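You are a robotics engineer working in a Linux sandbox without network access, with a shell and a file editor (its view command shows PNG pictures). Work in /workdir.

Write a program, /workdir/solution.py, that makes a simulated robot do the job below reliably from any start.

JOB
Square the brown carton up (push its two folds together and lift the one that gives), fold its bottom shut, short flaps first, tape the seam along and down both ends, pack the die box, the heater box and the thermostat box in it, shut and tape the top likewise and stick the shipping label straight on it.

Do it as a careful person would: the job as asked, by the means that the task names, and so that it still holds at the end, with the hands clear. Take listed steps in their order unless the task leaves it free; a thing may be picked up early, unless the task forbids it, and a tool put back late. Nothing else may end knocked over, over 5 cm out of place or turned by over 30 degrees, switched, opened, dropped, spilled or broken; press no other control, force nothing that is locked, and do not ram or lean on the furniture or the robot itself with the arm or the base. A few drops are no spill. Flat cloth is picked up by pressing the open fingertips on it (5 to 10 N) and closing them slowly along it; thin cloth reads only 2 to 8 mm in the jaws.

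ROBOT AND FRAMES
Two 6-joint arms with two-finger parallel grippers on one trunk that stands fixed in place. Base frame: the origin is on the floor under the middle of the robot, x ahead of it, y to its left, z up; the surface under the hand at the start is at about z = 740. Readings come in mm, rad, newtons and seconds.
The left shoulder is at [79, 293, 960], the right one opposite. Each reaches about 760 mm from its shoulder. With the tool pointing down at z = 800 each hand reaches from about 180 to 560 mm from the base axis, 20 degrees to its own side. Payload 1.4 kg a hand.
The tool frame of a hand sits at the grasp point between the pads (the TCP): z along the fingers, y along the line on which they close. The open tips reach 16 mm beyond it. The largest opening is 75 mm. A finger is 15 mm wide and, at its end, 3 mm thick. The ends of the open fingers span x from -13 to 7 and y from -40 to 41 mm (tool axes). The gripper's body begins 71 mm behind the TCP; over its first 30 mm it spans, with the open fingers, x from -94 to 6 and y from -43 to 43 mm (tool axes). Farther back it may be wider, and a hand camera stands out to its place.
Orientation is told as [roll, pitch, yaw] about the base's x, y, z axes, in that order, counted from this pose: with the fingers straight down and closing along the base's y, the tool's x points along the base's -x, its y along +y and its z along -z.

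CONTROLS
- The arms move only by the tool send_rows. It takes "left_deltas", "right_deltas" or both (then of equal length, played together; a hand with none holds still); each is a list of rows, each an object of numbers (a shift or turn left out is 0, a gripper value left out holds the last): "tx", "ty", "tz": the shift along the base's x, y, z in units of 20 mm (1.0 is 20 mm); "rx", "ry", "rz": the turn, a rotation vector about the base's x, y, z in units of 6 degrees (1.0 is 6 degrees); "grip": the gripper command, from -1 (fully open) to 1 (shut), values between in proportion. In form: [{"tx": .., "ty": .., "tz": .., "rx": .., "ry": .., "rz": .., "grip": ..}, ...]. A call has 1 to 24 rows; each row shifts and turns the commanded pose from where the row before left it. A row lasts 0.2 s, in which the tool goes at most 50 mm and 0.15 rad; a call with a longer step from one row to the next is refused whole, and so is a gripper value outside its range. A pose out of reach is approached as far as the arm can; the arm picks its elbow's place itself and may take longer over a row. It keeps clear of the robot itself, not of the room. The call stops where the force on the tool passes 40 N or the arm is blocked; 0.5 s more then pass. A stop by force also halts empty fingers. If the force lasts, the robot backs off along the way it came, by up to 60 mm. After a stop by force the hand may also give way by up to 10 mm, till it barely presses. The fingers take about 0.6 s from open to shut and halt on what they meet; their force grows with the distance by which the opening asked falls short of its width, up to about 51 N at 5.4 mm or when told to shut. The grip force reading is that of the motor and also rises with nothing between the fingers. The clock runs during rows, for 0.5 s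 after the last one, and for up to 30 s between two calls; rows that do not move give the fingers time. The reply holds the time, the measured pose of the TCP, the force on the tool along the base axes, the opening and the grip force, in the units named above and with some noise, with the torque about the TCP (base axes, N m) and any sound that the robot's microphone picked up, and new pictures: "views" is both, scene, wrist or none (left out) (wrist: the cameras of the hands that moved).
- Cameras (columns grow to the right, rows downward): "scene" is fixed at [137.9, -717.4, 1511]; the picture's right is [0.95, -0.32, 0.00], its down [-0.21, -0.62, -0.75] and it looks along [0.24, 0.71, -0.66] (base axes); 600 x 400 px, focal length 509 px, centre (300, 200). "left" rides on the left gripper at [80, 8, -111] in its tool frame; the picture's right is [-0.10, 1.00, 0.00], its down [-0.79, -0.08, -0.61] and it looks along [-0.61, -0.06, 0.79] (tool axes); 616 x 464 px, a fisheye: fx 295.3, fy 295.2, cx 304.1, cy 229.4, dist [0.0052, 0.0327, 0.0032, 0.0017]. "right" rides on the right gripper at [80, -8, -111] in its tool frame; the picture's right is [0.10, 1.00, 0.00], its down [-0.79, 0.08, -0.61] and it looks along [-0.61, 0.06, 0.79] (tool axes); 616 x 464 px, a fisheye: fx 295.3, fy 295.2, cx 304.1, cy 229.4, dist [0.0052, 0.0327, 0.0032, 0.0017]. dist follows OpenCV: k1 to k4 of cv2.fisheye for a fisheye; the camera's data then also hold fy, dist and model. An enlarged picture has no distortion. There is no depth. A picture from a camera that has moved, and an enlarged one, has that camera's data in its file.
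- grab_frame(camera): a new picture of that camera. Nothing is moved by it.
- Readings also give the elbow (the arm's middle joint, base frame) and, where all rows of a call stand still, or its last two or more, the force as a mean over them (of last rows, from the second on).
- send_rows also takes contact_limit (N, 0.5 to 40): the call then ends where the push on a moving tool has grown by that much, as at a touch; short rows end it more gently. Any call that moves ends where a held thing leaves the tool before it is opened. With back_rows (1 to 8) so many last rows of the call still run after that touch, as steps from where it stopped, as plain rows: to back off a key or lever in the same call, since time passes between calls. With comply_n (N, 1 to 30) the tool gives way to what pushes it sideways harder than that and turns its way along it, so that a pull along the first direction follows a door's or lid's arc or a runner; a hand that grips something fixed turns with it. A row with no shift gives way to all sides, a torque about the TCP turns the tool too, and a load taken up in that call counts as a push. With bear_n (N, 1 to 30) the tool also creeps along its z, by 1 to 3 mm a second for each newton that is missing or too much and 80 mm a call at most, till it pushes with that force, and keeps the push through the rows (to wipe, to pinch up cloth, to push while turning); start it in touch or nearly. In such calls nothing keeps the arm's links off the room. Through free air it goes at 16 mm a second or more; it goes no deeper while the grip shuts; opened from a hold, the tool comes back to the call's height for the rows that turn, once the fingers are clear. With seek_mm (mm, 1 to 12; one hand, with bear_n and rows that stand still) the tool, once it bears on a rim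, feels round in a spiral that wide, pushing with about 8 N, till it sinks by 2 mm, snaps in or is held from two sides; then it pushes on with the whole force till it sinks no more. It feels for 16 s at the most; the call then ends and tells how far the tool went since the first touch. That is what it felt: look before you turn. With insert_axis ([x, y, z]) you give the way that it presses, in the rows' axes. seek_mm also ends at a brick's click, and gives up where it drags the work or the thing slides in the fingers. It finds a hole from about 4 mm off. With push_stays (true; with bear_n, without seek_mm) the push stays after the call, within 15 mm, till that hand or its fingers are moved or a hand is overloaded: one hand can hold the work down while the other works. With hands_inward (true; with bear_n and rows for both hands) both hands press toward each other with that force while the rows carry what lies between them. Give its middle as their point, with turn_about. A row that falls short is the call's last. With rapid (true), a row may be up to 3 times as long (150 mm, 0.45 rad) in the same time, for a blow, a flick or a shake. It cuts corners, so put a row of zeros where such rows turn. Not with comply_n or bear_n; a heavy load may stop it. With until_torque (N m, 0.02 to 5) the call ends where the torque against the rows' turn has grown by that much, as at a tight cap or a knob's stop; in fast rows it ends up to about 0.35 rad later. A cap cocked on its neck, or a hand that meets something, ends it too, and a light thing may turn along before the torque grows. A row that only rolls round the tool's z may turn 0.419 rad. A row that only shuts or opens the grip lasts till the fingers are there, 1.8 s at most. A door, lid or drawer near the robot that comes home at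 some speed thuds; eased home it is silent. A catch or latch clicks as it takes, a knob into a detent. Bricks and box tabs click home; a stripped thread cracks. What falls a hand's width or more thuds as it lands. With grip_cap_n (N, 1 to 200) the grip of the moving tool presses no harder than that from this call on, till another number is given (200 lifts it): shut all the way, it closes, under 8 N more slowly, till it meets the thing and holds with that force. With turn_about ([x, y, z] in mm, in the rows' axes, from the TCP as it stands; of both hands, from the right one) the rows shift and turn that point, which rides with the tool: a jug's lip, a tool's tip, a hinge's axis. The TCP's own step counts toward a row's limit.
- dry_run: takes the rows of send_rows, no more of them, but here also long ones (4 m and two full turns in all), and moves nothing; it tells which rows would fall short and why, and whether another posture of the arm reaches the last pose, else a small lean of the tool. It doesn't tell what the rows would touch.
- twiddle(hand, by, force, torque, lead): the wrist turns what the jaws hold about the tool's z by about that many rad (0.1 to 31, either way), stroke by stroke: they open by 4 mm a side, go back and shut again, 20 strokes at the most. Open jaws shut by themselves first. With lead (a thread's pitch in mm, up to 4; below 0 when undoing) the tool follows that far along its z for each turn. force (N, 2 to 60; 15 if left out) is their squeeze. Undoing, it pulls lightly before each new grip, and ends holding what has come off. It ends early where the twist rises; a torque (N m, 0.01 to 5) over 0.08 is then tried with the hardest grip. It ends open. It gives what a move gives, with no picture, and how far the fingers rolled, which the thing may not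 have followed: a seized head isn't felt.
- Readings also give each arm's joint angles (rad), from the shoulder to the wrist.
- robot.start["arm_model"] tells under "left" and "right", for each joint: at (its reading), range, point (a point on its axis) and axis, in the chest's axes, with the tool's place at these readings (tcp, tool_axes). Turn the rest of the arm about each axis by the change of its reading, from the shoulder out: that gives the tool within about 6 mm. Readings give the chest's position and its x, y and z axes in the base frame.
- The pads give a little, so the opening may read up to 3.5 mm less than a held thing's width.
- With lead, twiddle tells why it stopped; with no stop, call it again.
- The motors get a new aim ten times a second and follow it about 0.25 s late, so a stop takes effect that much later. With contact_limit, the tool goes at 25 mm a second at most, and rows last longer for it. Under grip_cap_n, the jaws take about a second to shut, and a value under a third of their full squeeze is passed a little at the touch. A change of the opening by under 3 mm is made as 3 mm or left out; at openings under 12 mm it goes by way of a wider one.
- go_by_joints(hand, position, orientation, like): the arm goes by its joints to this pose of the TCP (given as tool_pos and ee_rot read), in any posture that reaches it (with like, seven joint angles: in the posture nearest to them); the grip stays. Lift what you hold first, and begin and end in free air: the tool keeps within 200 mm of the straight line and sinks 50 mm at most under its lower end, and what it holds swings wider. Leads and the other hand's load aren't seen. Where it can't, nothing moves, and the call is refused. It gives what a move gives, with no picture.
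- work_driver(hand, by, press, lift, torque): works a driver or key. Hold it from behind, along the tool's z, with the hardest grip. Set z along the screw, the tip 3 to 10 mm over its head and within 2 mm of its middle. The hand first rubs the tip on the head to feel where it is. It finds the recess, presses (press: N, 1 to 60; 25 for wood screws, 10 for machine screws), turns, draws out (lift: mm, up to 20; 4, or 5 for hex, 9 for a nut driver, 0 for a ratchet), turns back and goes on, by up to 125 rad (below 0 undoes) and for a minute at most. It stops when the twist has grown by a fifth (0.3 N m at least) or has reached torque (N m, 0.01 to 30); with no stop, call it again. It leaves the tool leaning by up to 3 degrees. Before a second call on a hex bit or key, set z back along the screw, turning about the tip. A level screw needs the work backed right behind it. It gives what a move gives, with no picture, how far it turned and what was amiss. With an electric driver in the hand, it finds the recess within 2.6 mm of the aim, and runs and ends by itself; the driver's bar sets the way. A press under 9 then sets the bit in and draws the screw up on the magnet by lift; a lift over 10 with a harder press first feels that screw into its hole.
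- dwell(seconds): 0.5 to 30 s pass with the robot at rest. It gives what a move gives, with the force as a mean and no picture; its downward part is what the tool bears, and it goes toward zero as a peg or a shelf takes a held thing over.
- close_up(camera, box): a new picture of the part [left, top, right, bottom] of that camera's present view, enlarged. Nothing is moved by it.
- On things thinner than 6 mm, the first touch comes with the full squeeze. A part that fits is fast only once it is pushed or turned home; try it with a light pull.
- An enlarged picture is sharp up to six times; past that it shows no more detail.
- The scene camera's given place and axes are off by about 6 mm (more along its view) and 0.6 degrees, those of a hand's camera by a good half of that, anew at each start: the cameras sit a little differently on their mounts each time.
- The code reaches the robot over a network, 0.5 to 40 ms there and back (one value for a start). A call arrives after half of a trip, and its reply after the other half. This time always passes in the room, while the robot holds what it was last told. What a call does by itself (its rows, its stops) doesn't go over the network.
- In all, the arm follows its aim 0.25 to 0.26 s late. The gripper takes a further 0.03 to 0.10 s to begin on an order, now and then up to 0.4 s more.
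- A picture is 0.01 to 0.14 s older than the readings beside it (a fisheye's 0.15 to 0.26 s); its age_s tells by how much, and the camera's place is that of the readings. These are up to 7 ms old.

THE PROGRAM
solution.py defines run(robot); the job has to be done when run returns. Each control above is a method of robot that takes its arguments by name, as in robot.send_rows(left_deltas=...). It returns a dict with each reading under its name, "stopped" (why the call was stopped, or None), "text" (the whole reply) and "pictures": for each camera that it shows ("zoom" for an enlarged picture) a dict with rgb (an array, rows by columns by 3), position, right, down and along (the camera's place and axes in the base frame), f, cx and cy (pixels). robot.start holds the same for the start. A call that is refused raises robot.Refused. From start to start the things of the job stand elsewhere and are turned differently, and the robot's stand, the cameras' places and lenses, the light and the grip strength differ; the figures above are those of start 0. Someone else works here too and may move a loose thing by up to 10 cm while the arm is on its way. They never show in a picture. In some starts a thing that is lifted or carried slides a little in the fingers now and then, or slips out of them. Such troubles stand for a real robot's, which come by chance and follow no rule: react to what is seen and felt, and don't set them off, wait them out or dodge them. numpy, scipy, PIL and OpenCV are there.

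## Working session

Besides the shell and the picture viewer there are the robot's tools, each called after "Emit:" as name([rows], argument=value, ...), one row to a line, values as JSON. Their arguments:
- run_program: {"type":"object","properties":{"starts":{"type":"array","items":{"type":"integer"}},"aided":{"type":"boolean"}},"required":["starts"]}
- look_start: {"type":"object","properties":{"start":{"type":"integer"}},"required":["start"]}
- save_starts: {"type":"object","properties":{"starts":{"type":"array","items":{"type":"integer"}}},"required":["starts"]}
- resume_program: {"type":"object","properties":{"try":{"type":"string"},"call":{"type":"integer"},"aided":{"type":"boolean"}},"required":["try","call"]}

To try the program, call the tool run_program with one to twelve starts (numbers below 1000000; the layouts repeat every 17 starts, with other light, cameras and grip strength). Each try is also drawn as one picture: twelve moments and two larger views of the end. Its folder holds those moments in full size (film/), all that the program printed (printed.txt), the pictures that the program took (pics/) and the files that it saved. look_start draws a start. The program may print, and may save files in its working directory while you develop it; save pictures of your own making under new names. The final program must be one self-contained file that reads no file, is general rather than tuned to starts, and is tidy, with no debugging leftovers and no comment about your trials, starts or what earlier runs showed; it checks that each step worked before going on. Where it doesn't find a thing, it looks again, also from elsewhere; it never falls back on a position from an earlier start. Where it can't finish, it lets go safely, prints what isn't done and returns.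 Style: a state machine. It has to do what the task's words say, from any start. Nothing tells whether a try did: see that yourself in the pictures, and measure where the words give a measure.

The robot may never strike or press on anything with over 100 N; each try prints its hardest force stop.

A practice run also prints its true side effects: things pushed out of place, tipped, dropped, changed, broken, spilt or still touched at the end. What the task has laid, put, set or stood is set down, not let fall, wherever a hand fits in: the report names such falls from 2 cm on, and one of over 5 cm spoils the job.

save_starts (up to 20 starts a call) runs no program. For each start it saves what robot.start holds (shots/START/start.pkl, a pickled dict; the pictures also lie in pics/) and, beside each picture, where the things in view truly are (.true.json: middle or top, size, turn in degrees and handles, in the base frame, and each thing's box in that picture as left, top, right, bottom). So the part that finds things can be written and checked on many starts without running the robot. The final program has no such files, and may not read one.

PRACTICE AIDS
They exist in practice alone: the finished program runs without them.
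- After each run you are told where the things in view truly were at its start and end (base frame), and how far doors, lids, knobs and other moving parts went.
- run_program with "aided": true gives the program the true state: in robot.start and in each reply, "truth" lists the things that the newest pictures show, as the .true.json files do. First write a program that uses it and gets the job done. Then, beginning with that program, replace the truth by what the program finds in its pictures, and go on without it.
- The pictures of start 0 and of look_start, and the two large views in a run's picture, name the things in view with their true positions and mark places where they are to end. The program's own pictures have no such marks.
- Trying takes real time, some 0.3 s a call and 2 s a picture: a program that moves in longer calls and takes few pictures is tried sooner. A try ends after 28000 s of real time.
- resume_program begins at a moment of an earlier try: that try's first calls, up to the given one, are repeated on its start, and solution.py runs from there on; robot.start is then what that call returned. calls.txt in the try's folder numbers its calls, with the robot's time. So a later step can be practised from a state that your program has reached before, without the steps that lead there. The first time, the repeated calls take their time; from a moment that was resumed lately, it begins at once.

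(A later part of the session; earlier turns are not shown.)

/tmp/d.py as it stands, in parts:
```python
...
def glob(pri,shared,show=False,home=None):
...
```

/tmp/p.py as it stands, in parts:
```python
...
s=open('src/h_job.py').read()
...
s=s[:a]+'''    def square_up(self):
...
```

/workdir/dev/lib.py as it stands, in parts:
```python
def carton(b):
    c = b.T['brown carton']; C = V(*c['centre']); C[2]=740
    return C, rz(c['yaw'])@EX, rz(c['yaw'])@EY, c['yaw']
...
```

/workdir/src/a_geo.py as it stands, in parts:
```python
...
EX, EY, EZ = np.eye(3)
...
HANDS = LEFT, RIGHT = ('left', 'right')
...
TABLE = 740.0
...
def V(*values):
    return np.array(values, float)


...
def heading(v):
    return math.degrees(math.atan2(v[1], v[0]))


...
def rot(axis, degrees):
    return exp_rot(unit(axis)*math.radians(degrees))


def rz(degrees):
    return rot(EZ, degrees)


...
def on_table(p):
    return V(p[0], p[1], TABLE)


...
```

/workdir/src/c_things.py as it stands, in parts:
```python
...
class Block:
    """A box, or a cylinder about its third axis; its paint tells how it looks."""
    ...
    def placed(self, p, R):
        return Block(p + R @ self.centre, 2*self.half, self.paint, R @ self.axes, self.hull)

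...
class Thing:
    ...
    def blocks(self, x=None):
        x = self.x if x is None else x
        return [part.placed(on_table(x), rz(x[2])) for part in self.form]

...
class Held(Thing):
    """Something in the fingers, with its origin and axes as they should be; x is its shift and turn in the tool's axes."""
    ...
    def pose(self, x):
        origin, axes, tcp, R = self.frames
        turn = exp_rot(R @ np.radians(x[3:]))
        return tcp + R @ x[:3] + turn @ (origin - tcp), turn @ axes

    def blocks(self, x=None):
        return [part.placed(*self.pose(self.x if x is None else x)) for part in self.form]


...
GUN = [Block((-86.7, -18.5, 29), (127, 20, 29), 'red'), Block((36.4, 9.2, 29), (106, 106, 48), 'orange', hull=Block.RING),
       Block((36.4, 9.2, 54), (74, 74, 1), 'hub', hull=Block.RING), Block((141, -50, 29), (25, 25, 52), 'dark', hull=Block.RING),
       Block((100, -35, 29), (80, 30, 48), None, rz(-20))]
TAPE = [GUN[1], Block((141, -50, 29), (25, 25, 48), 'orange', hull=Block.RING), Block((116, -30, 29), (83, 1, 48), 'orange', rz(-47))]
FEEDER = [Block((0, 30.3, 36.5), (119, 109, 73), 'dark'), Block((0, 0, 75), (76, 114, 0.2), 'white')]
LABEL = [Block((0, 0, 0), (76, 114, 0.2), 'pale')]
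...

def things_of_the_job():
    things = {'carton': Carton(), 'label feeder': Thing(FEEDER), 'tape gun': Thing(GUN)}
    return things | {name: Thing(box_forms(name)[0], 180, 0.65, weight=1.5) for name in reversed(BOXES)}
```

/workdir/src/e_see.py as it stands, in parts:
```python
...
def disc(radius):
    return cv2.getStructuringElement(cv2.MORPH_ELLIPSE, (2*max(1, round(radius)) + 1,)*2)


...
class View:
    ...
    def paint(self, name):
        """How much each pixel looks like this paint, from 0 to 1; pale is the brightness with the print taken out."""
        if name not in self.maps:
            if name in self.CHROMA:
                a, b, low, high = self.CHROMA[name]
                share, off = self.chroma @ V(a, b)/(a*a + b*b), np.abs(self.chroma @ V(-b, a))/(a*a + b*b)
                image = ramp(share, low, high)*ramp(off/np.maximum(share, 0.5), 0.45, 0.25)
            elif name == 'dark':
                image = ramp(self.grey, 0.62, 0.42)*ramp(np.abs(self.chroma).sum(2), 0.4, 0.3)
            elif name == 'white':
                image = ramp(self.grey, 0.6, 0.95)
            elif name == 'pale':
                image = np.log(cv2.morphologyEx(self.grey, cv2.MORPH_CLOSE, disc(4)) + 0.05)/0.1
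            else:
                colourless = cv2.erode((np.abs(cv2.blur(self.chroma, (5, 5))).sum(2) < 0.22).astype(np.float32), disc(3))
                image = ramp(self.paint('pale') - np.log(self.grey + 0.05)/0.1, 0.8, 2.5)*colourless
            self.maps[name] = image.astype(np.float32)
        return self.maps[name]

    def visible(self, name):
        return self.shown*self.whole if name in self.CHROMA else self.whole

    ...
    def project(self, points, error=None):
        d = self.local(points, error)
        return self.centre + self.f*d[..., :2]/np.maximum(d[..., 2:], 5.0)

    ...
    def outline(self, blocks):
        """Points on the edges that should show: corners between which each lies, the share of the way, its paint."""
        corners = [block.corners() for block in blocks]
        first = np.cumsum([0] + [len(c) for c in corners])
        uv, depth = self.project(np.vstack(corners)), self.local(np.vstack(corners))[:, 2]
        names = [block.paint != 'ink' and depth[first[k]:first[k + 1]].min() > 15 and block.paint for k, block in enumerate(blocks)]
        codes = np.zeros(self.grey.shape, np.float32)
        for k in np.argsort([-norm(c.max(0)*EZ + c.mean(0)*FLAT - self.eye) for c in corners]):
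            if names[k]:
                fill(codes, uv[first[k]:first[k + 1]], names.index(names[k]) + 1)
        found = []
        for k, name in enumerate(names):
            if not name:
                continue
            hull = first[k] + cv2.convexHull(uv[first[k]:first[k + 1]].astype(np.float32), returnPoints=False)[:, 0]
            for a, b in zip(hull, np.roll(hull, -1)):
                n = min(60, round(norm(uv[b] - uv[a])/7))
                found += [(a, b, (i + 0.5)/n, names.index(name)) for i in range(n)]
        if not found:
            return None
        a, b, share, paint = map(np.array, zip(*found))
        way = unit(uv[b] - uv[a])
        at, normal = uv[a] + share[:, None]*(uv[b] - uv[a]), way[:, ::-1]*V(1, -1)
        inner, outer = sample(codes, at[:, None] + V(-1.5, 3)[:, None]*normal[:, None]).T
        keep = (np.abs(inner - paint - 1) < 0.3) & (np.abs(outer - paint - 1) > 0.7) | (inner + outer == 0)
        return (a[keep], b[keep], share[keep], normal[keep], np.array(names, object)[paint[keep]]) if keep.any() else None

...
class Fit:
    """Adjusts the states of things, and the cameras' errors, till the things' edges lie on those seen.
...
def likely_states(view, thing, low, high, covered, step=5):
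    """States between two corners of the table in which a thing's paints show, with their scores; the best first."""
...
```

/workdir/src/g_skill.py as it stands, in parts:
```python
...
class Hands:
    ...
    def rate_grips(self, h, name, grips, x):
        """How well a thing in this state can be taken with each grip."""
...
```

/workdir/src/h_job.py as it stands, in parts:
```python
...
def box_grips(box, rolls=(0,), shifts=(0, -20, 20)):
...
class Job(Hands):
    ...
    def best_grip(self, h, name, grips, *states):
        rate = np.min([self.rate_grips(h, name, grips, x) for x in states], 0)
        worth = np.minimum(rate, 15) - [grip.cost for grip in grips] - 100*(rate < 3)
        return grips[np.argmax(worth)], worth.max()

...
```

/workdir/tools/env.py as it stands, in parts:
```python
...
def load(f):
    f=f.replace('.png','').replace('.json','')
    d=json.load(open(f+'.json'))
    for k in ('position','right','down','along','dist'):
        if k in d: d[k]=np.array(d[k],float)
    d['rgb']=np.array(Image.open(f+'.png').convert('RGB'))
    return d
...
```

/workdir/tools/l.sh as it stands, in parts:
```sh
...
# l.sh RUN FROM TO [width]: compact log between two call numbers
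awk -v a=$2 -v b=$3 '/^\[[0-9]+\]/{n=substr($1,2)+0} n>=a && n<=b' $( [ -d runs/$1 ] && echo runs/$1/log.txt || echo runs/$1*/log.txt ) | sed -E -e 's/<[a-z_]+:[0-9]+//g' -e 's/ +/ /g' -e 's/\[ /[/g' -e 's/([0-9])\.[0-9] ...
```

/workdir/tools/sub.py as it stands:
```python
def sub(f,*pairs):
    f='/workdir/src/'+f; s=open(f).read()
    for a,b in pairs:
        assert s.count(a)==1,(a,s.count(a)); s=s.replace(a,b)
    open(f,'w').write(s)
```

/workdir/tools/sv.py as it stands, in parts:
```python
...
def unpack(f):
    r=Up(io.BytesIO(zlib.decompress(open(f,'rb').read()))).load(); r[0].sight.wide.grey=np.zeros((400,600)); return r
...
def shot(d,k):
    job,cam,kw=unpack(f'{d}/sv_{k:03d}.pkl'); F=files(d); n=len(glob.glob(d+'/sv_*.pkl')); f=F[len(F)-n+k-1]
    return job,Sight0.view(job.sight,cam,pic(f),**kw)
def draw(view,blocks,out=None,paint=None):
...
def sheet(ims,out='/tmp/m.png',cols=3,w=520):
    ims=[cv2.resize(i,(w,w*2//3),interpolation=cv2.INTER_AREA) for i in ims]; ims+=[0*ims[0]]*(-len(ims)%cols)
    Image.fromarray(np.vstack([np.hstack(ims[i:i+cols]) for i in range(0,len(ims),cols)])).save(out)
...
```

View /tmp/m.png

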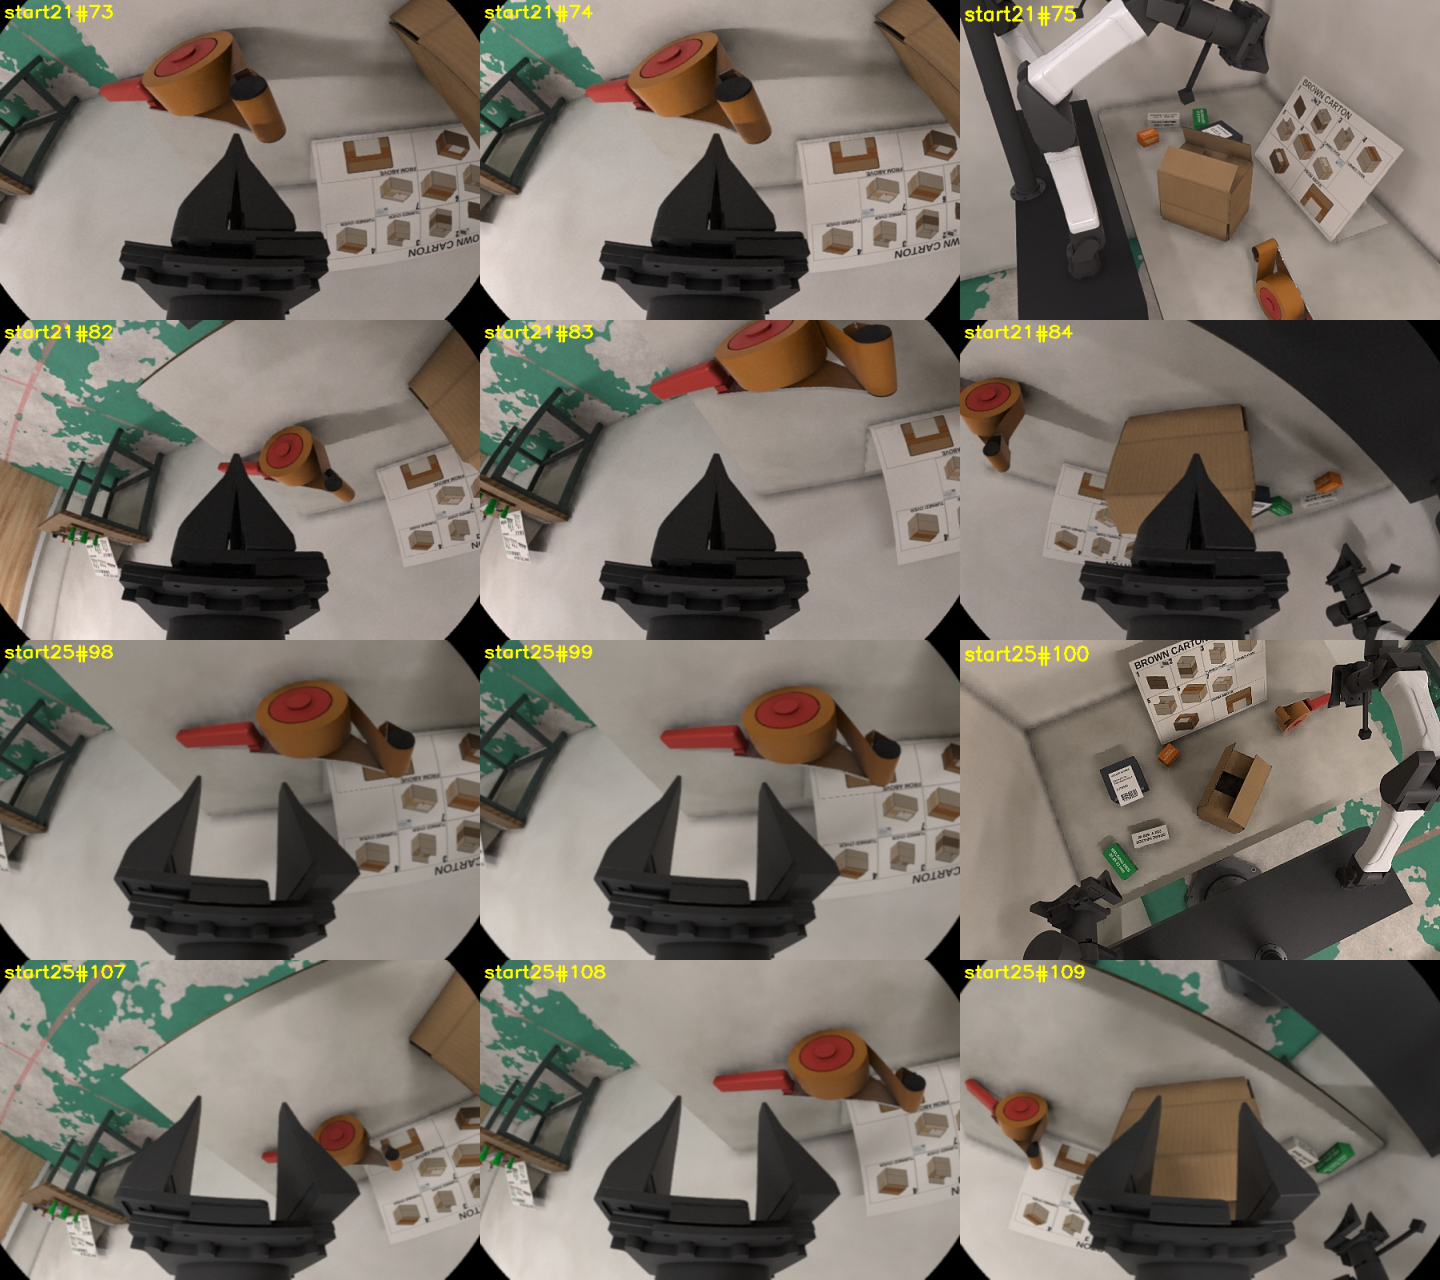

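```bash
cd /workdir; grep -h -B4 "TROUBLE the hand doesn't get down" runs/098_start*/log.txt | grep "grasp" | sed -E -e 's/<[a-z_]+:[0-9]+//g' -e 's/ +/ /g' | cut -c1-150; echo; grep -h -E "grasp:[0-9]+<take:[0-9]+<(tape_end|move_gun)" runs/098_start*/log.txt | awk '{print $3}' | sort | uniq -c; awk '/=== find_box/{f=1} f' runs/098_start28/log.txt | grep -E "===|TROUBLE|LOCATE (die|heater|thermo)|NOTF|grasp|leave" | sed -E -e 's/<[a-z_]+:[0-9]+//g' -e 's/ +/ /g' | cut -c1-130 | head -70; awk '/def steer/,/def realign/' src/b_arm.py | head -24
```

```text
[267] t493 grasp:1465 | r [ 390 -562 788] e[-1.7 2.7 -2.3] r1 F[ 0 -0 -0] g52
[268] t494 grasp:1465 | r [ 391 -563 789] e[-0.6 2.1 -1.4] r0 F[-1 2 -0] g52
[268] t494 grasp:1465 | r [ 391 -563 789] e[-0.6 2.1 -1.4] r0 F[-1 2 -0] g52
[269] t495 grasp:1466 | r [ 406 -561 772] e[ 0.9 -6.1 6.7] r1 F[-1 -1 4] g52
TROUBLE the hand doesn't get down to the tape gun ['tape_end:1982', 'take:1481', 'grasp:1467', 'expect:30']
[481] t767 grasp:1465 | r [ 398 -632 791] e[-1.7 1.1 0.6] r0 F[-2 3 -0] g52
[482] t768 grasp:1465 | r [ 400 -633 791] e[0.1 0.5 0.8] r0 F[-2 4 0] g52
[482] t768 grasp:1465 | r [ 400 -633 791] e[0.1 0.5 0.8] r0 F[-2 4 0] g52
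[483] t769 grasp:1466 | r [ 414 -626 774] e[ 2.7 -4.4 8.5] r1 F[-2 -0 4] g52
TROUBLE the hand doesn't get down to the tape gun ['tape_end:1982', 'take:1481', 'grasp:1467', 'expect:30']
[631] t1039 grasp:1465 | r [ 480 -564 787] e[-0.5 0.7 -3.5] r1 F[ 1 -2 -2] g52
[632] t1040 grasp:1465 | r [ 481 -565 787] e[ 0.6 -0.2 -3 ] r0 F[ 2 -3 -1] g52
[632] t1040 grasp:1465 | r [ 481 -565 787] e[ 0.6 -0.2 -3 ] r0 F[ 2 -3 -1] g52
[633] t1042 grasp:1466 | r [ 494 -559 775] e[ 1 -5.2 9.6] r1 F[-1 -0 2] g52
TROUBLE the hand doesn't get down to the tape gun ['tape_end:1982', 'take:1481', 'grasp:1467', 'expect:30']
[228] t395 grasp:1465 | r [ 343 -589 791] e[-0.6 1.7 0.8] r1 F[ 1 -3 -2] g52
[229] t396 grasp:1465 | r [ 343 -589 791] e[-0.4 1.5 1 ] r0 F[-2 2 -1] g52
[229] t396 grasp:1465 | r [ 343 -589 791] e[-0.4 1.5 1 ] r0 F[-2 2 -1] g52
[230] t398 grasp:1466 | r [ 357 -585 772] e[ 1.9 -6.5 6.6] r1 F[-0 -1 1] g52
TROUBLE the hand doesn't get down to the tape gun ['tape_end:1982', 'take:1481', 'grasp:1467', 'expect:30']
[20] t39 grasp:1465<ready_gun | r [ 469 -522 787] e[-3 0.9 -7.8] r1 F[ 4 -2 0] g52
[21] t40 grasp:1465<ready_gun | r [ 472 -523 795] e[-0.4 -0 -0.2] r0 F[ 0 -0 -3] g52
[21] t40 grasp:1465<ready_gun | r [ 472 -523 795] e[-0.4 -0 -0.2] r0 F[ 0 -0 -3] g52
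[22] t41 grasp:1466<ready_gun | r [ 478 -523 774] e[ 3 -0.9 9 ] r1 F[-2 -0 1] g52
TROUBLE the hand doesn't get down to the tape gun ['ready_gun:1685', 'move_gun:1676', 'take:1481', 'grasp:1467', 'expect:30']

      9 grasp:1463<take:1481<move_gun:1676<ready_gun
      6 grasp:1463<take:1481<move_gun:1676<return_gu
     56 grasp:1463<take:1481<tape_end:1982
     22 grasp:1465<take:1481<move_gun:1676<ready_gun
      8 grasp:1465<take:1481<move_gun:1676<return_gu
     98 grasp:1465<take:1481<tape_end:1982
      9 grasp:1466<take:1481<move_gun:1676<ready_gun
      3 grasp:1466<take:1481<move_gun:1676<return_gu
     32 grasp:1466<take:1481<tape_end:1982
      8 grasp:1468<take:1481<move_gun:1676<ready_gun
      3 grasp:1468<take:1481<move_gun:1676<return_gu
     28 grasp:1468<take:1481<tape_end:1982
=== find_box call 426 t694
 LOCATE heater box x=[338. 219. 17.] err=[-2.7 -2.6 2.2]
 LOCATE thermostat box x=[237. 290. 14.] err=[-4. -5.9 -0.7]
 LOCATE die box x=[209. 150. 60.] err=[-2.7 -6. 1. ]
=== ready_box call 433 t699
[434] t704 grasp:1463<ready | l [252 176 822] e[-2.4 1 -0.7] r1 F[-0 1 0] g0
[435] t705 grasp:1463<ready | l [253 175 823] e[-2.2 0.8 -0 ] r1 F[ 2 -2 -1] g66
[438] t708 grasp:1465<ready | l [243 187 802] e[-1.2 0.6 0.3] r0 F[-1 1 1] g66
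[438] t708 grasp:1465<ready | l [243 187 802] e[-1.2 0.6 0.3] r0 F[-1 1 1] g66
[439] t709 grasp:1466<ready | l [233 193 782] e[ 1.6 -1.7 6.2] r1 F[ 2 -3 10] g65
[440] t716 grasp:1468<ready | l [225 197 768] e[ 0.9 -1.1 5.6] r1 F[ 2 -2 10] g42
[441] t718 grasp:1470<ready | l [222 199 768] e[-2.3 1 5.5] r1 F[ 2 -2 10] g65
TROUBLE the die box isn't in the fingers ['ready_box:2079', 'move_box:1751', 'drag_box:1791', 'grasp:1471']
=== find_box call 441 t718
 LOCATE heater box x=[338. 219. 17.] err=[-3.2 -2.5 2.4]
 LOCATE thermostat box x=[237. 290. 13.] err=[-4.1 -6. -1.7]
 LOCATE die box x=[198. 153. 63.] err=[-2.9 -6.6 0.1]
=== ready_box call 451 t727
=== find_box call 462 t743
 LOCATE thermostat box x=[236. 301. 16.] err=[-5.3 5.1 0.8]
 LOCATE die box x=[197. 161. 62.] err=[-3.6 1. -0.9]
 LOCATE heater box x=[337. 219. 17.] err=[-3.9 -2.6 2.2]
=== ready_box call 475 t757
[476] t763 grasp:1463<ready_box | l [321 214 823] e[-0.4 -0 -0.8] r0 F[ 1 -0 1] g0
[477] t764 grasp:1463<ready_box | l [322 214 823] e[ 1.3 -0.3 -0.4] r0 F[-2 -0 0] g70
[480] t766 grasp:1465<ready_box | l [338 218 804] e[ 8 -3.4 3.8] r2 F[-2 -0 1] g70
[481] t767 grasp:1465<ready_box | l [329 222 801] e[-1.1 0.2 0.6] r0 F[0 0 2] g70
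[481] t767 grasp:1465<ready_box | l [329 222 801] e[-1.1 0.2 0.6] r0 F[0 0 2] g70
[482] t769 grasp:1466<ready_box | l [341 225 772] e[ 2 0.5 -0.3] r0 F[-0 -1 2] g70
[483] t773 grasp:1468<ready_box | l [347 226 756] e[ 2.9 0.7 -0.8] r1 F[-1 -2 6] g45
[490] t782 let_go:1518 | l [345 267 755] e[ 3.4 -0.4 0.7] r1 F[0 0 1] g70
[491] t784 leave:1533<ready_box: | l [338 244 839] e[3.3 2.1 1 ] r1 F[ 0 0 -1] g70
=== find_box call 491 t784
 LOCATE thermostat box x=[236. 301. 16.] err=[-5.3 5.4 1.3]
 LOCATE die box x=[196. 162. 62.] err=[-4.8 1.8 -0.9]
 LOCATE heater box x=[339. 257. 76.] err=[-3. -2.3 0.7]
=== pack call 505 t797
[520] t824 grasp:1463 | l [341 259 829] e[1.6 0.3 1.8] r0 F[ 2 -0 -1] g0
[521] t826 grasp:1463 | l [340 260 828] e[0.9 1.6 0.4] r1 F[ 3 0 -1] g69
[524] t828 grasp:1465 | l [341 259 803] e[ 1.8 0.7 -1.3] r0 F[-1 0 -0] g69
[525] t828 grasp:1465 | l [340 259 804] e[0.9 0.4 0.5] r0 F[ 0 0 -2] g69
[525] t828 grasp:1465 | l [340 259 804] e[0.9 0.4 0.5] r0 F[ 0 0 -2] g69
[526] t830 grasp:1466 | l [340 251 774] e[ 2.1 0.1 -1.5] r0 F[0 1 2] g69
[527] t834 grasp:1468 | l [338 246 758] e[ 1.2 -0.8 -1.9] r0 F[2 2 6] g45
=== find_box call 542 t860
 LOCATE thermostat box x=[237. 290. 13.] err=[-4. -6.1 -2.2]
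=== pack call 544 t860
[546] t866 grasp:1463 | l [254 295 832] e[3.1 2.3 2.5] r1 F[ 2 0 -1] g53
[547] t868 grasp:1463 | l [252 292 829] e[ 1.8 -0.7 0.2] r1 F[2 0 1] g69
[550] t870 grasp:1465 | l [247 299 805] e[ 2.9 0.2 -0.8] r1 F[ 4 0 -1] g69
[551] t870 grasp:1465 | l [244 299 806] e[ 0.1 -0.4 0.4] r0 F[ 2 -0 -1] g69
[551] t870 grasp:1465 | l [244 299 806] e[ 0.1 -0.4 0.4] r0 F[ 2 -0 -1] g69
[552] t872 grasp:1466 | l [236 297 776] e[-0.6 -0.5 -0.7] r0 F[0 0 2] g69
[553] t876 grasp:1468 | l [231 295 759] e[-1.6 -1.1 -2.3] r0 F[0 2 5] g45
=== find_box call 568 t896
 LOCATE die box x=[203. 163. 61.] err=[ 2.2 2.6 -1.8]
=== ready_box call 573 t900
=== find_box call 586 t923
 LOCATE die box x=[196. 161. 62.] err=[-5.4 1.1 -0.6]
=== ready_box call 594 t931
=== find_box call 595 t931
 LOCATE die box x=[197. 162. 62.] err=[-4.1 2. -0.6]
=== ready_box call 604 t943
=== find_box call 605 t943
 LOCATE die box x=[197. 162. 62.] err=[-3.6 1.8 -0.5]
=== ready_box call 614 t956
=== find_box call 615 t956
 LOCATE die box x=[196. 162. 62.] err=[-4.7 2.3 -0.6]
=== ready_box call 624 t968
=== find_box call 625 t968
    def steer(self, q, normals, point, gain):
        """In touch: winds the joints up against the error that lies across these directions."""
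        error = self.q - q
        if len(normals):
            N = self.levers(self.q, point) @ np.array(normals).T
            give = N/self.STIFFNESS[:, None]
            error = error - give @ np.linalg.solve(N.T @ give, N.T @ error)
        self.trim = self.trim + gain*error

    def spheres(self, q, gap=None):
        """Centres and radii of balls that cover the arm, the hand and what it holds; the fingertips come first."""
        half = (self.gap if gap is None else gap)/2
        fingers = [(x, s*(half + r - 1), z, r) for z, xs, r in (
            (12, (-3, 2), 4), (-2, (-11, 0), 6), (-18, (-22, -2), 8), (-35, (-38, -21, -4), 10), (-53, (-72, -50, -28, -7), 13))
            for x in xs for s in (-1, 1)]
        body = [(x, y, -84, 14) for x in (-80, -56, -32, -8) for y in (-29, 29)] + [(-80, 0, -84, 14), (-8, 0, -84, 14)]
        rest = [(-44, 0, -115, 31), (-44, 0, -145, 33), (20, 0, -115, 10), (50, 0, -120, 10), (90, 0, -121, 20)]
        local = np.vstack([fingers + body + rest, self.held])
        points, R, axes = self.chain(q)
        shoulder, elbow, knuckle, wrist, tcp = (points[..., k, :] for k in range(5))
        crank = elbow + 60*unit(cross(knuckle - elbow, axes[..., 2, :]))
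        out, up = self.side*axes[..., 4, :], (knuckle - wrist)/self.WRIST
        links = [wrist, wrist + 45*out] + [wrist + 74*out + 18*(a*up + b*axes[..., 3, :]) for a in (-1, 1) for b in (-1, 1)]
        links += [knuckle + s*(crank - knuckle) for s in (0, 0.25, 0.5, 0.75, 1)]
```

```bash
cd /workdir; sed -n 249,275p src/h_job.py; ls runs/098_start28 | grep -E "ck_.*(ready_box|make_room)"; cat > /tmp/t.py <<'E'
exec(open('/workdir/tools/sv.py').read())
for f in ('ck_0433_ready_box','ck_0594_ready_box', sorted(glob.glob('runs/098_start28/ck_*make_room*'))[0].split('/')[-1][:-4]):
    job,_=unpack(f'runs/098_start28/{f}.pkl'); box=job.things['die box']; print(f,box.x,job.carton.x[:3])
    for h in HANDS:
        for nm,G in (('square',box_grips(box)),('askew',box_grips(box,range(-30,31,10),range(-44,45,22))),('ends',box_grips(box,(0,),(-40,40)))):
            r=job.rate_grips(h,'die box',G,box.x); g,w=job.best_grip(h,'die box',G,box.x)
            print(' ',h,nm,r.max().round(1),(r>3).sum(),'best',w.round(1),g.at,g.R[:,2],g.R[:,1],g.opening)
E
python3 /tmp/t.py; grep -n "def move" -A48 src/b_arm.py | sed -n 1,75p
```

```text
    def make_room(self):
        """Moves the boxes that lie where the carton has to go."""
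        self.choose_places()
        for name in self.order:
            if self.things[name].blocks()[0].distance(self.keep_free).min() < 6:
                self.sight.locate(name)
                if self.move_box(name, self.keep_free, -100):
                    return 'make_room'
        return 'square_up'

    def square_up(self):
        """Opens the carton, unless it shows to be open."""
        carton = self.carton
        self.sight.locate('carton')
        carton.skews = ()
        if carton.x[3] > 70:
            return 'stand_up'
        if carton.x[3] < 9:
            carton.x[3], carton.doubt[3] = 2, 0
            clear = self.space.distance(self.squaring_room(carton.x[:3]), ['carton']).min() > 14
            if not clear or (np.abs(carton.x[:3] - self.flat_place) > V(30, 25, 7)).any():
                self.shift_carton(self.flat_place, V(12, 8, 5))
        elif self.space.distance(self.squaring_room(carton.x[:3] + V(*(70 - 70*cosd(carton.x[3]))*carton.axes[:2, 0], 0)), ['carton']).min() < 5:
            return self.push_back()
        u = carton.axes[:, 0]
        anchor, hinge = self.touch_folds(u)
        try:
ck_0030_make_room.pkl
ck_0045_make_room.pkl
ck_0433_ready_box.pkl
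ck_0451_ready_box.pkl
ck_0475_ready_box.pkl
ck_0573_ready_box.pkl
ck_0594_ready_box.pkl
ck_0604_ready_box.pkl
ck_0614_ready_box.pkl
ck_0624_ready_box.pkl
ck_0634_ready_box.pkl
ck_0644_ready_box.pkl
ck_0433_ready_box [209.3 150.   60. ] [ 381.5 -124.3  -92.5]
  left square -13.2 0 best -120.4 [20. -0. 36.] [-0.3  0.  -1. ] [0. 1. 0.] 75
  left askew 3.3 1 best -15.1 [44. -0. 36.] [ 0.   0.5 -0.9] [0.  0.9 0.5] 66.0
  left ends -3.2 0 best -112.4 [40. -0. 36.] [-0.3  0.  -1. ] [0. 1. 0.] 75
  right square -28.3 0 best -134.3 [ 0.  0. 36.] [ 0.  0. -1.] [0. 1. 0.] 75
  right askew -3.1 0 best -117.9 [44. -0. 36.] [ 0.3  0.5 -0.8] [0.  0.9 0.5] 75
  right ends -21.6 0 best -127.6 [40. -0. 36.] [ 0.3 -0.  -1. ] [0. 1. 0.] 75
ck_0594_ready_box [195.6 161.1  62.4] [ 388.7 -165.5  -91.4]
  left square -29.3 0 best -136.5 [20. -0. 36.] [-0.3  0.  -1. ] [0. 1. 0.] 75
  left askew -12.7 0 best -126.8 [44. -0. 36.] [-0.3  0.2 -1. ] [0.  1.  0.2] 75
  left ends -20.1 0 best -129.3 [40. -0. 36.] [-0.3  0.  -1. ] [0. 1. 0.] 75
  right square -39.9 0 best -145.6 [20. -0. 36.] [ 0.  0. -1.] [0. 1. 0.] 75
  right askew -13.0 0 best -129.2 [44. -0. 36.] [ 0.3  0.5 -0.8] [0.  0.9 0.5] 75
  right ends -34.0 0 best -143.4 [40. -0. 36.] [ 0.3 -0.  -1. ] [0. 1. 0.] 75
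ck_0030_make_room [212.  158.   59.5] [ 359.6 -124.2  178.7]
  left square -10.0 0 best -117.1 [20. -0. 36.] [-0.3  0.  -1. ] [0. 1. 0.] 75
  left askew 3.8 4 best -8.6 [44. -0. 36.] [ 0.   0.2 -1. ] [0.  1.  0.2] 66.0
  left ends 0.1 0 best -109.0 [40. -0. 36.] [-0.3  0.  -1. ] [0. 1. 0.] 75
  right square -25.3 0 best -131.4 [ 0.  0. 36.] [ 0.  0. -1.] [0. 1. 0.] 75
  right askew -1.2 0 best -116.0 [44. -0. 36.] [ 0.3  0.5 -0.8] [0.  0.9 0.5] 75
  right ends -21.6 0 best -127.0 [40. -0. 36.] [ 0.3 -0.  -1. ] [0. 1. 0.] 75
231:    def move(self, speed=230, turn=40, hold=0, settle=0, cap=None, **ways):
232-        """Moves the named hands through their goals, in step; with settle, till they are that near (mm)."""
233-        ways = {h: w if isinstance(w, list) else [w] for h, w in ways.items() if w}
234-        rows = {h: [] for h in ways}
235-        self.margin = 90.0
236-        last = max(map(len, ways.values())) - 1
237-        for k in range(last + 1):
238-            goals = {h: w[min(k, len(w) - 1)] for h, w in ways.items()}
239-            legs = {h: self.leg(h, g, speed, turn) for h, g in goals.items()}
240-            length = max(leg[0] for leg in legs.values())
241-            head, tail = [0.5]*int(k == 0 and length > 1.5), [0.6, 0.25]*(k == last)
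242-            steps = head + [1.0]*max(k < last, math.ceil(length - sum(head + tail) - 0.05)) + tail
243-            effort = {h: self.arm[h].effort for h in ways}
244-            for h, g in goals.items():
245-                self.arm[h].trim = self.arm[h].trim*g.touch
246-            for s in np.cumsum(steps)/sum(steps):
247-                aims = {}
248-                for h, g in goals.items():
249-                    arm, q = self.arm[h], legs[h][1](s)
250-                    wound = (1 - s)*effort[h] + s*arm.windup(q, g.push, g.point)
251-                    aims[h] = self.nominal[h].pose(arm.aim(q, wound))
252-                self.add_rows(rows, aims, goals)
253-        self.send({h: r + [{'tx': 0.0}]*hold for h, r in rows.items()}, **({'grip_cap_n': cap} if cap else {}))
254-        free = [h for h, g in goals.items() if not g.touch]
255-        for h in goals:
256-            if h in free and h not in self.adrift:
257-                self.arm[h].observe(self.joints(h))
258-            self.arm[h].seen = self.joints(h)
259-        for _ in range(3*bool(settle)):
260-            off = {h: Goal(point=goals[h].point) for h in free if norm(self.lag(h, goals[h].point)) > settle}
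261-            if off:
262-                self.move(**off)
263-
264-    def steer(self, h, normals=(), point=TIP, gain=0.6):
265-        self.arm[h].steer(self.joints(h), normals, point, gain)
266-
267-    def add_rows(self, rows, aims, goals):
268-        steps = {h: np.concatenate([(p - self.sent[h][0])/20, np.degrees(log_rot(R @ self.sent[h][1].T))/6])
269-                 for h, (p, R) in aims.items()}
270-        parts = math.ceil(max(max(norm(s[:3])/2.48, norm(s[3:])/1.42, 1e-6) for s in steps.values()))
271-        for h, step in steps.items():
272-            row = dict(zip(('tx', 'ty', 'tz', 'rx', 'ry', 'rz'), map(float, step/parts)))
273-            if goals[h].gap is not None:
274-                row['grip'] = float(np.clip(1 - goals[h].gap/37.5, -1, 1))
275-            rows[h] += [row]*parts
276-            self.sent[h] = aims[h]
277-
278-    def send(self, rows, **options):
279-        for i in range(0, len(next(iter(rows.values()))), 24):
```

```bash
cd /workdir; cat > /tmp/t.py <<'E'
exec(open('/workdir/tools/sv.py').read())
ims=[]
for d,k,box in (('083_start12',57,(280,20,480,290)),('098_start25',100,None),('098_start21',75,None)):
    job,v=shot('runs/'+d,k); im=np.clip(v.rgb*170,0,255).astype(np.uint8)
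    ys,xs=np.nonzero(cv2.erode(v.paint('red'),disc(1))>0.6)
    if box is None: box=(int(np.median(xs))-70,min(400-140,int(np.median(ys))-80),int(np.median(xs))+70,min(400,int(np.median(ys))+60))
    c=im[box[1]:box[3],box[0]:box[2]]; s=600/c.shape[0]; print(box,s,v.eye); ims.append(cv2.resize(c,None,fx=s,fy=s,interpolation=cv2.INTER_CUBIC))
Image.fromarray(np.hstack(ims)).save('/tmp/m.png')
E
python3 /tmp/t.py; ls shots | head -3; python3 - <<'E'
import json,glob
for f in glob.glob('/workdir/shots/*/pics/*.true.json')[:60]:
    for t in json.load(open(f)):
        if 'gun' in t['name']: print(t); raise SystemExit
E
```

```text
(280, 20, 480, 290) 2.2222222222222223 [ 332.8 -410.1 1012.4]
0
1
10Traceback (most recent call last):
  File "/tmp/t.py", line 7, in <module>
    c=im[box[1]:box[3],box[0]:box[2]]; s=600/c.shape[0]; print(box,s,v.eye); ims.append(cv2.resize(c,None,fx=s,fy=s,interpolation=cv2.INTER_CUBIC))
                                         ~~~^~~~~~~~~~~
ZeroDivisionError: division by zero
Traceback (most recent call last):
  File "<stdin>", line 4, in <module>
TypeError: string indices must be integers, not 'str'
```

View /tmp/m.png

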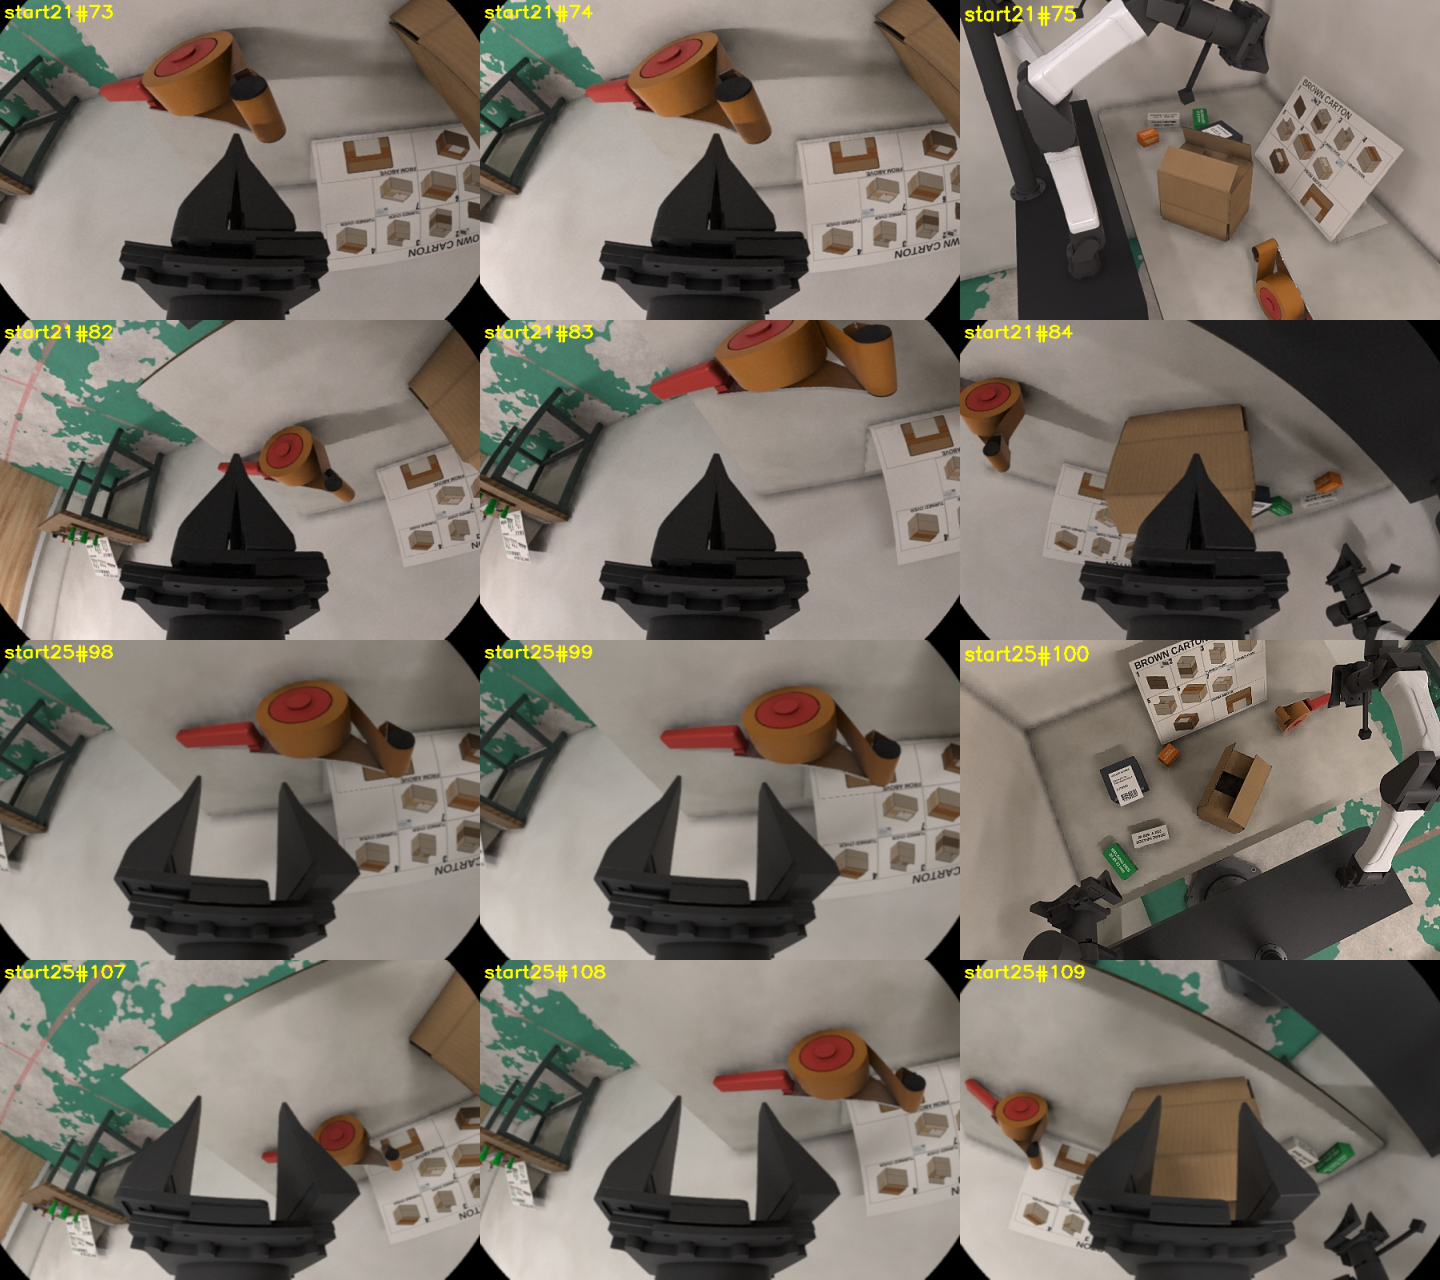

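```bash
cd /workdir; python3 - <<'E'
exec(open('tools/sub.py').read())
sub('c_things.py',
("""def things_of_the_job():""",
'''def gun_pose(roll):
    """The origin and the axes of the gun where it rests on the table, rolled about its handle by so much."""
    middle = GUN[0].centre*EZ
    corners = np.vstack([part.corners() for part in GUN]) - middle
    R = max((rot(EY, -pitch) @ rot(EX, roll) for pitch in range(-8, 30) if roll % 180 or not pitch), key=lambda R: (corners @ R[2]).min())
    return (3 - (corners @ R[2]).min())*EZ - R @ middle, R


def gun_form(roll):
    """The gun as it lies on its plate (0), or after a fall: on its back (-90), on its roller (90) or under its plate (180)."""
    parts = [Block(part.centre, 2*part.half, 'warm' if part.paint == 'orange' else part.paint, part.axes, part.hull)
             for part in (GUN[0], *TAPE, PLATE)]
    return [part.placed(*gun_pose(roll)) for part in parts] if roll % 360 else GUN


def things_of_the_job():'''),
("""FEEDER = [""",
"""PLATE = Block((0, 0, 3), (2, 2, 2), 'bare', hull=np.array([(x, y, 0) for x, y in ((-30, -35), (-30, 5), (35, 35), (150, -40), (150, -60))], float))
FEEDER = ["""))
sub('e_see.py',
("""            elif name == 'dark':""",
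"""            elif name == 'warm':
                image = np.minimum(1, self.paint('orange') + self.paint('red'))
            elif name == 'dark':"""),
("self.shown*self.whole if name in self.CHROMA else","self.shown*self.whole if name in (*self.CHROMA, 'warm') else"),
("""            if not name:
                continue
            hull""","""            if not name or name == 'bare':
                continue
            hull"""))
E
cat > /tmp/g.py <<'E'
exec(open('/workdir/tools/sv.py').read())
import sys
ims=[]
for a in sys.argv[1:]:
  r,ks=a.split(':')
  for k in map(int,ks.split(',')):
    job,v=shot('runs/'+r,k); gun=job.things['tape gun']; s=job.sight; res=[]; t0=time.time()
    for roll in (0,-90,90,180):
        gun.form=gun_form(roll); v.error=v.gain@s.bias
        st=likely_states(v,gun,*s.REGION,job.space.blocks(['tape gun'])); o=[]
        for state,score in st[:3]:
            if score>0.05:
                f=Fit([v],[gun],s.bias,s.spread,(14,8,5,3,3),[state]); o.append((f.match+0.4*score+0.2*f.sight,roll,f.states[0],score,f.match,f.sight,f.matched,v.error.copy()))
        if o: res.append(max(o,key=lambda a:a[0]))
    res.sort(key=lambda a:-a[0]); print(r,k,f'{time.time()-t0:.1f}s',' | '.join(f'{b[1]} {b[2].round()} sc{b[3]:.2f} m{b[4]:.2f} s{b[5]:.2f} n{b[6]:.0f}' for b in res[:2]))
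    if res:
        b=res[0]; gun.form=gun_form(b[1]); v.error=b[7]; im=draw(v,gun.blocks(b[2])); uv=v.project(gun.corners(b[2])); c=(uv.min(0)+uv.max(0))/2; h=np.ptp(uv,axis=0).max()*0.6
        if b[1]: cv2.polylines(im,[np.round(v.project(gun.blocks(b[2])[-1].corners())).astype(np.int32)],True,(0,0,255),1)
        ims.append(cv2.warpAffine(im,np.array([[200/h,0,300-c[0]*200/h],[0,200/h,200-c[1]*200/h]]),(600,400)))
sheet(ims,w=480)
E
python3 /tmp/g.py 083_start12:57,92 098_start21:73,75,82,83 098_start25:98,100,107
```

```text
083_start12 57 2.7s 0 [ 681. -541.  -27.] sc0.11 m0.77 s0.19 n10 | 180 [ 550. -536.  152.] sc0.25 m0.51 s0.86 n36
083_start12 92 2.7s 180 [ 551. -538.  151.] sc0.16 m0.64 s0.92 n21 | -90 [ 478. -476.  167.] sc0.29 m0.35 s1.00 n19
098_start21 73 1.9s -90 [ 451. -525.   97.] sc0.69 m0.65 s0.89 n51 | 90 [ 445. -508.   98.] sc0.31 m0.34 s0.92 n33
098_start21 75 2.1s -90 [ 454. -520.  102.] sc0.24 m0.71 s0.31 n12 | 0 [ 471. -577.  -80.] sc0.10 m0.64 s0.17 n9
098_start21 82 2.1s -90 [ 442. -514.  100.] sc0.28 m0.41 s0.61 n16 | 180 [ 472. -534.  104.] sc0.26 m0.28 s0.74 n12
098_start21 83 2.2s -90 [ 457. -512.   97.] sc0.54 m0.61 s0.77 n63 | 0 [ 380. -376.  109.] sc0.09 m0.81 s0.04 n26
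098_start25 98 2.2s -90 [ 577. -469.  100.] sc0.73 m0.60 s0.92 n64 | 90 [ 577. -471.  103.] sc0.57 m0.31 s1.00 n33
098_start25 100 2.1s -90 [ 588. -463.   98.] sc0.64 m0.65 s0.88 n15 | 90 [ 592. -482.   99.] sc0.37 m0.40 s0.86 n12
098_start25 107 2.2s 90 [ 564. -468.  103.] sc0.36 m0.44 s0.56 n11 | -90 [ 576. -467.   98.] sc0.25 m0.47 s0.52 n16
```

View /tmp/m.png

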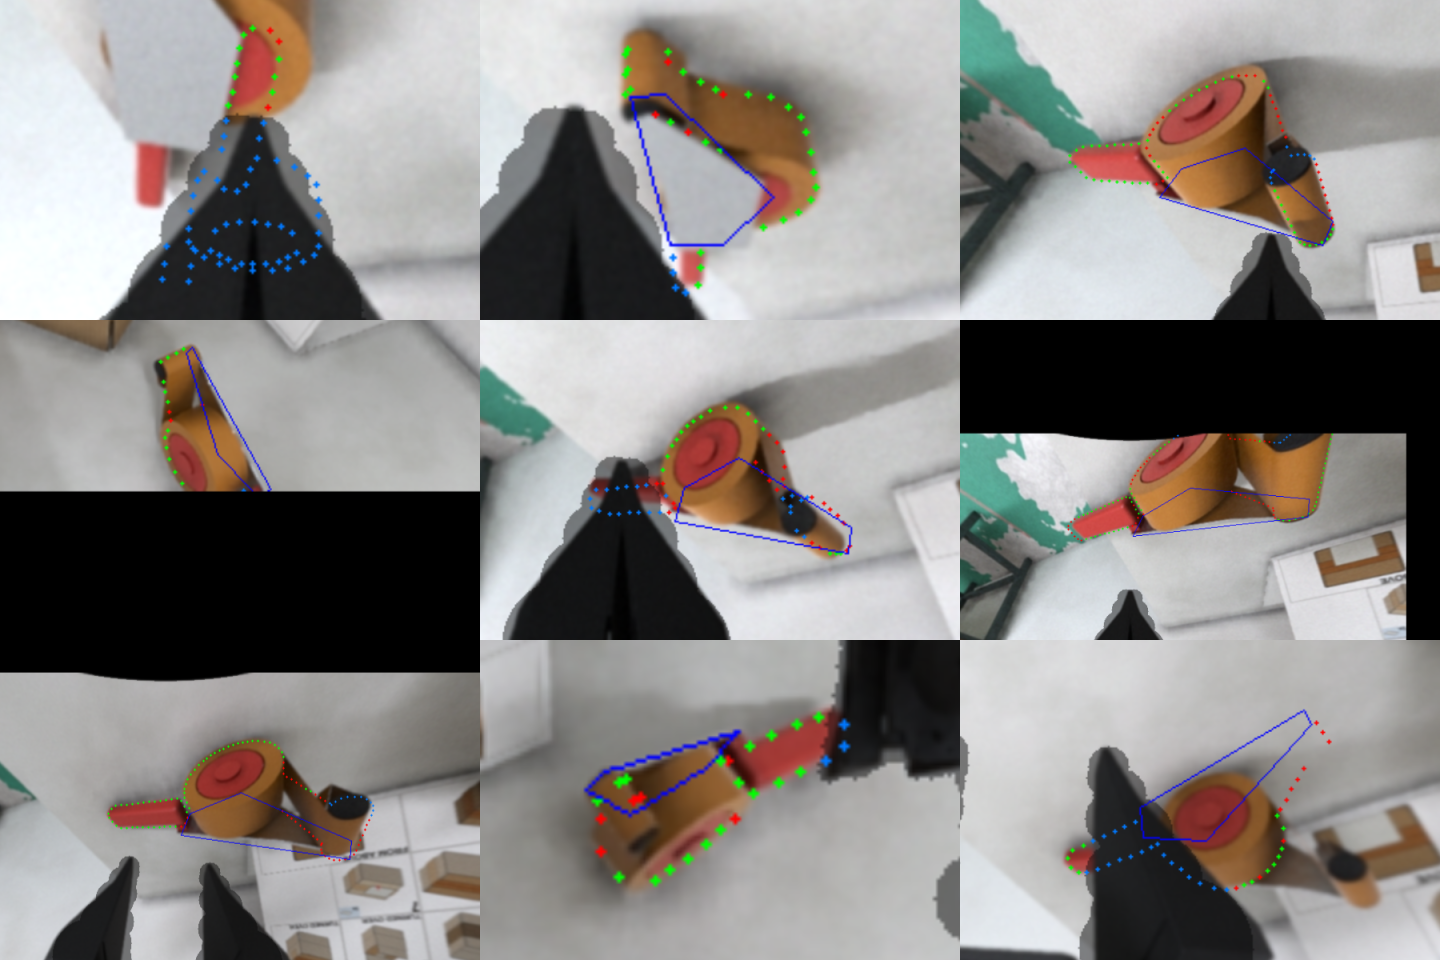

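```bash
cd /workdir; cat > /tmp/t.py <<'E'
exec(open('/workdir/tools/sv.py').read())
ims=[]
parts=[GUN[0],Block(GUN[1].centre,2*GUN[1].half,'warm',hull=Block.RING),GUN[3],PLATE]
for r,ks,roll,x in (('098_start21',(73,83,82,84,75),-90,(453,-520,98)),('098_start25',(98,108,100,107,109),-90,(578,-468,100)),('083_start12',(57,92),180,(550,-536,152))):
    vs=[]
    for k in ks: job,v=shot('runs/'+r,k); vs.append(v)
    s=job.sight; p,R=gun_pose(roll); o,A=on_table(V(*x))+rz(x[2])@p,rz(x[2])@R
    P=parts[:2]+[TAPE[1]]+parts[3:]+[Block((36.4,9.2,54 if roll<0 else 4),(74,74,1),'hub',hull=Block.RING)]
    P=[P[0],GUN[1],*P[2:]]
    t=Held(P,o,A,o+A@V(0,0,29),np.eye(3),(15,15,2,8,8,8)); f=Fit(vs,[t],s.bias,s.spread,(14,10,8,5,3,3,3))
    o,A=t.pose(f.states[0]); print(r,f.match,f.matched,'p',p,'pitch',np.degrees(np.arcsin(R[2,0])),'->',o+A@V(0,0,29),'pitch',np.degrees(np.arcsin(A[2,0])),'roll',np.degrees(np.arctan2(A[2,1],A[2,2])),'yaw',heading(A[:,0]),'low',[round(b.corners()[:,2].min()-TABLE,1) for b in t.blocks(f.states[0])])
    for v in vs[:2]:
        B=t.blocks(f.states[0]); im=draw(v,B); uv=v.project(np.vstack([b.corners() for b in B])); c=(uv.min(0)+uv.max(0))/2; h=np.ptp(uv,axis=0).max()*0.5
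        im=cv2.warpAffine(im,np.array([[200/h,0,300-c[0]*200/h],[0,200/h,200-c[1]*200/h]]),(600,400))
        for gx in range(-40,161,20):
            for gy in range(-60,61,20):
                if roll>0:
                    q=(v.project((o+A@V(gx,gy,2))[None])[0]-0.5-c)*200/h+V(300,200); cv2.circle(im,tuple(np.round(q).astype(int).tolist()),2,(0,0,255) if gx and gy else (0,0,0),-1)
        ims.append(im)
sheet(ims,w=600,cols=2)
E
python3 /tmp/t.py
```

```text
098_start21 0.710526316635888 243.000001 p [  0.  -29.   51.4] pitch 22.0 -> [ 451.1 -515.4  786.4] pitch 25.306541048453134 roll -89.70899712049697 yaw 99.65850604908456 low [np.float64(-10.1), np.float64(1.0), np.float64(139.4), np.float64(29.0), np.float64(17.1)]
098_start25 0.8115183251007374 310.000001 p [  0.  -29.   51.4] pitch 22.0 -> [ 587.7 -466.7  787.9] pitch 20.649272408677035 roll -88.89561674591035 yaw 98.07861027844773 low [np.float64(2.7), np.float64(-1.2), np.float64(131.5), np.float64(27.1), np.float64(15.6)]
083_start12 0.5411764759861591 46.000001 p [ 0.  0. 58.] pitch 0.0 -> [ 550.8 -536.7  766.9] pitch 2.5822731818265474 roll -179.8698092655069 yaw 151.9066996222727 low [np.float64(5.6), np.float64(2.1), np.float64(8.8), np.float64(51.5), np.float64(51.3)]
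```

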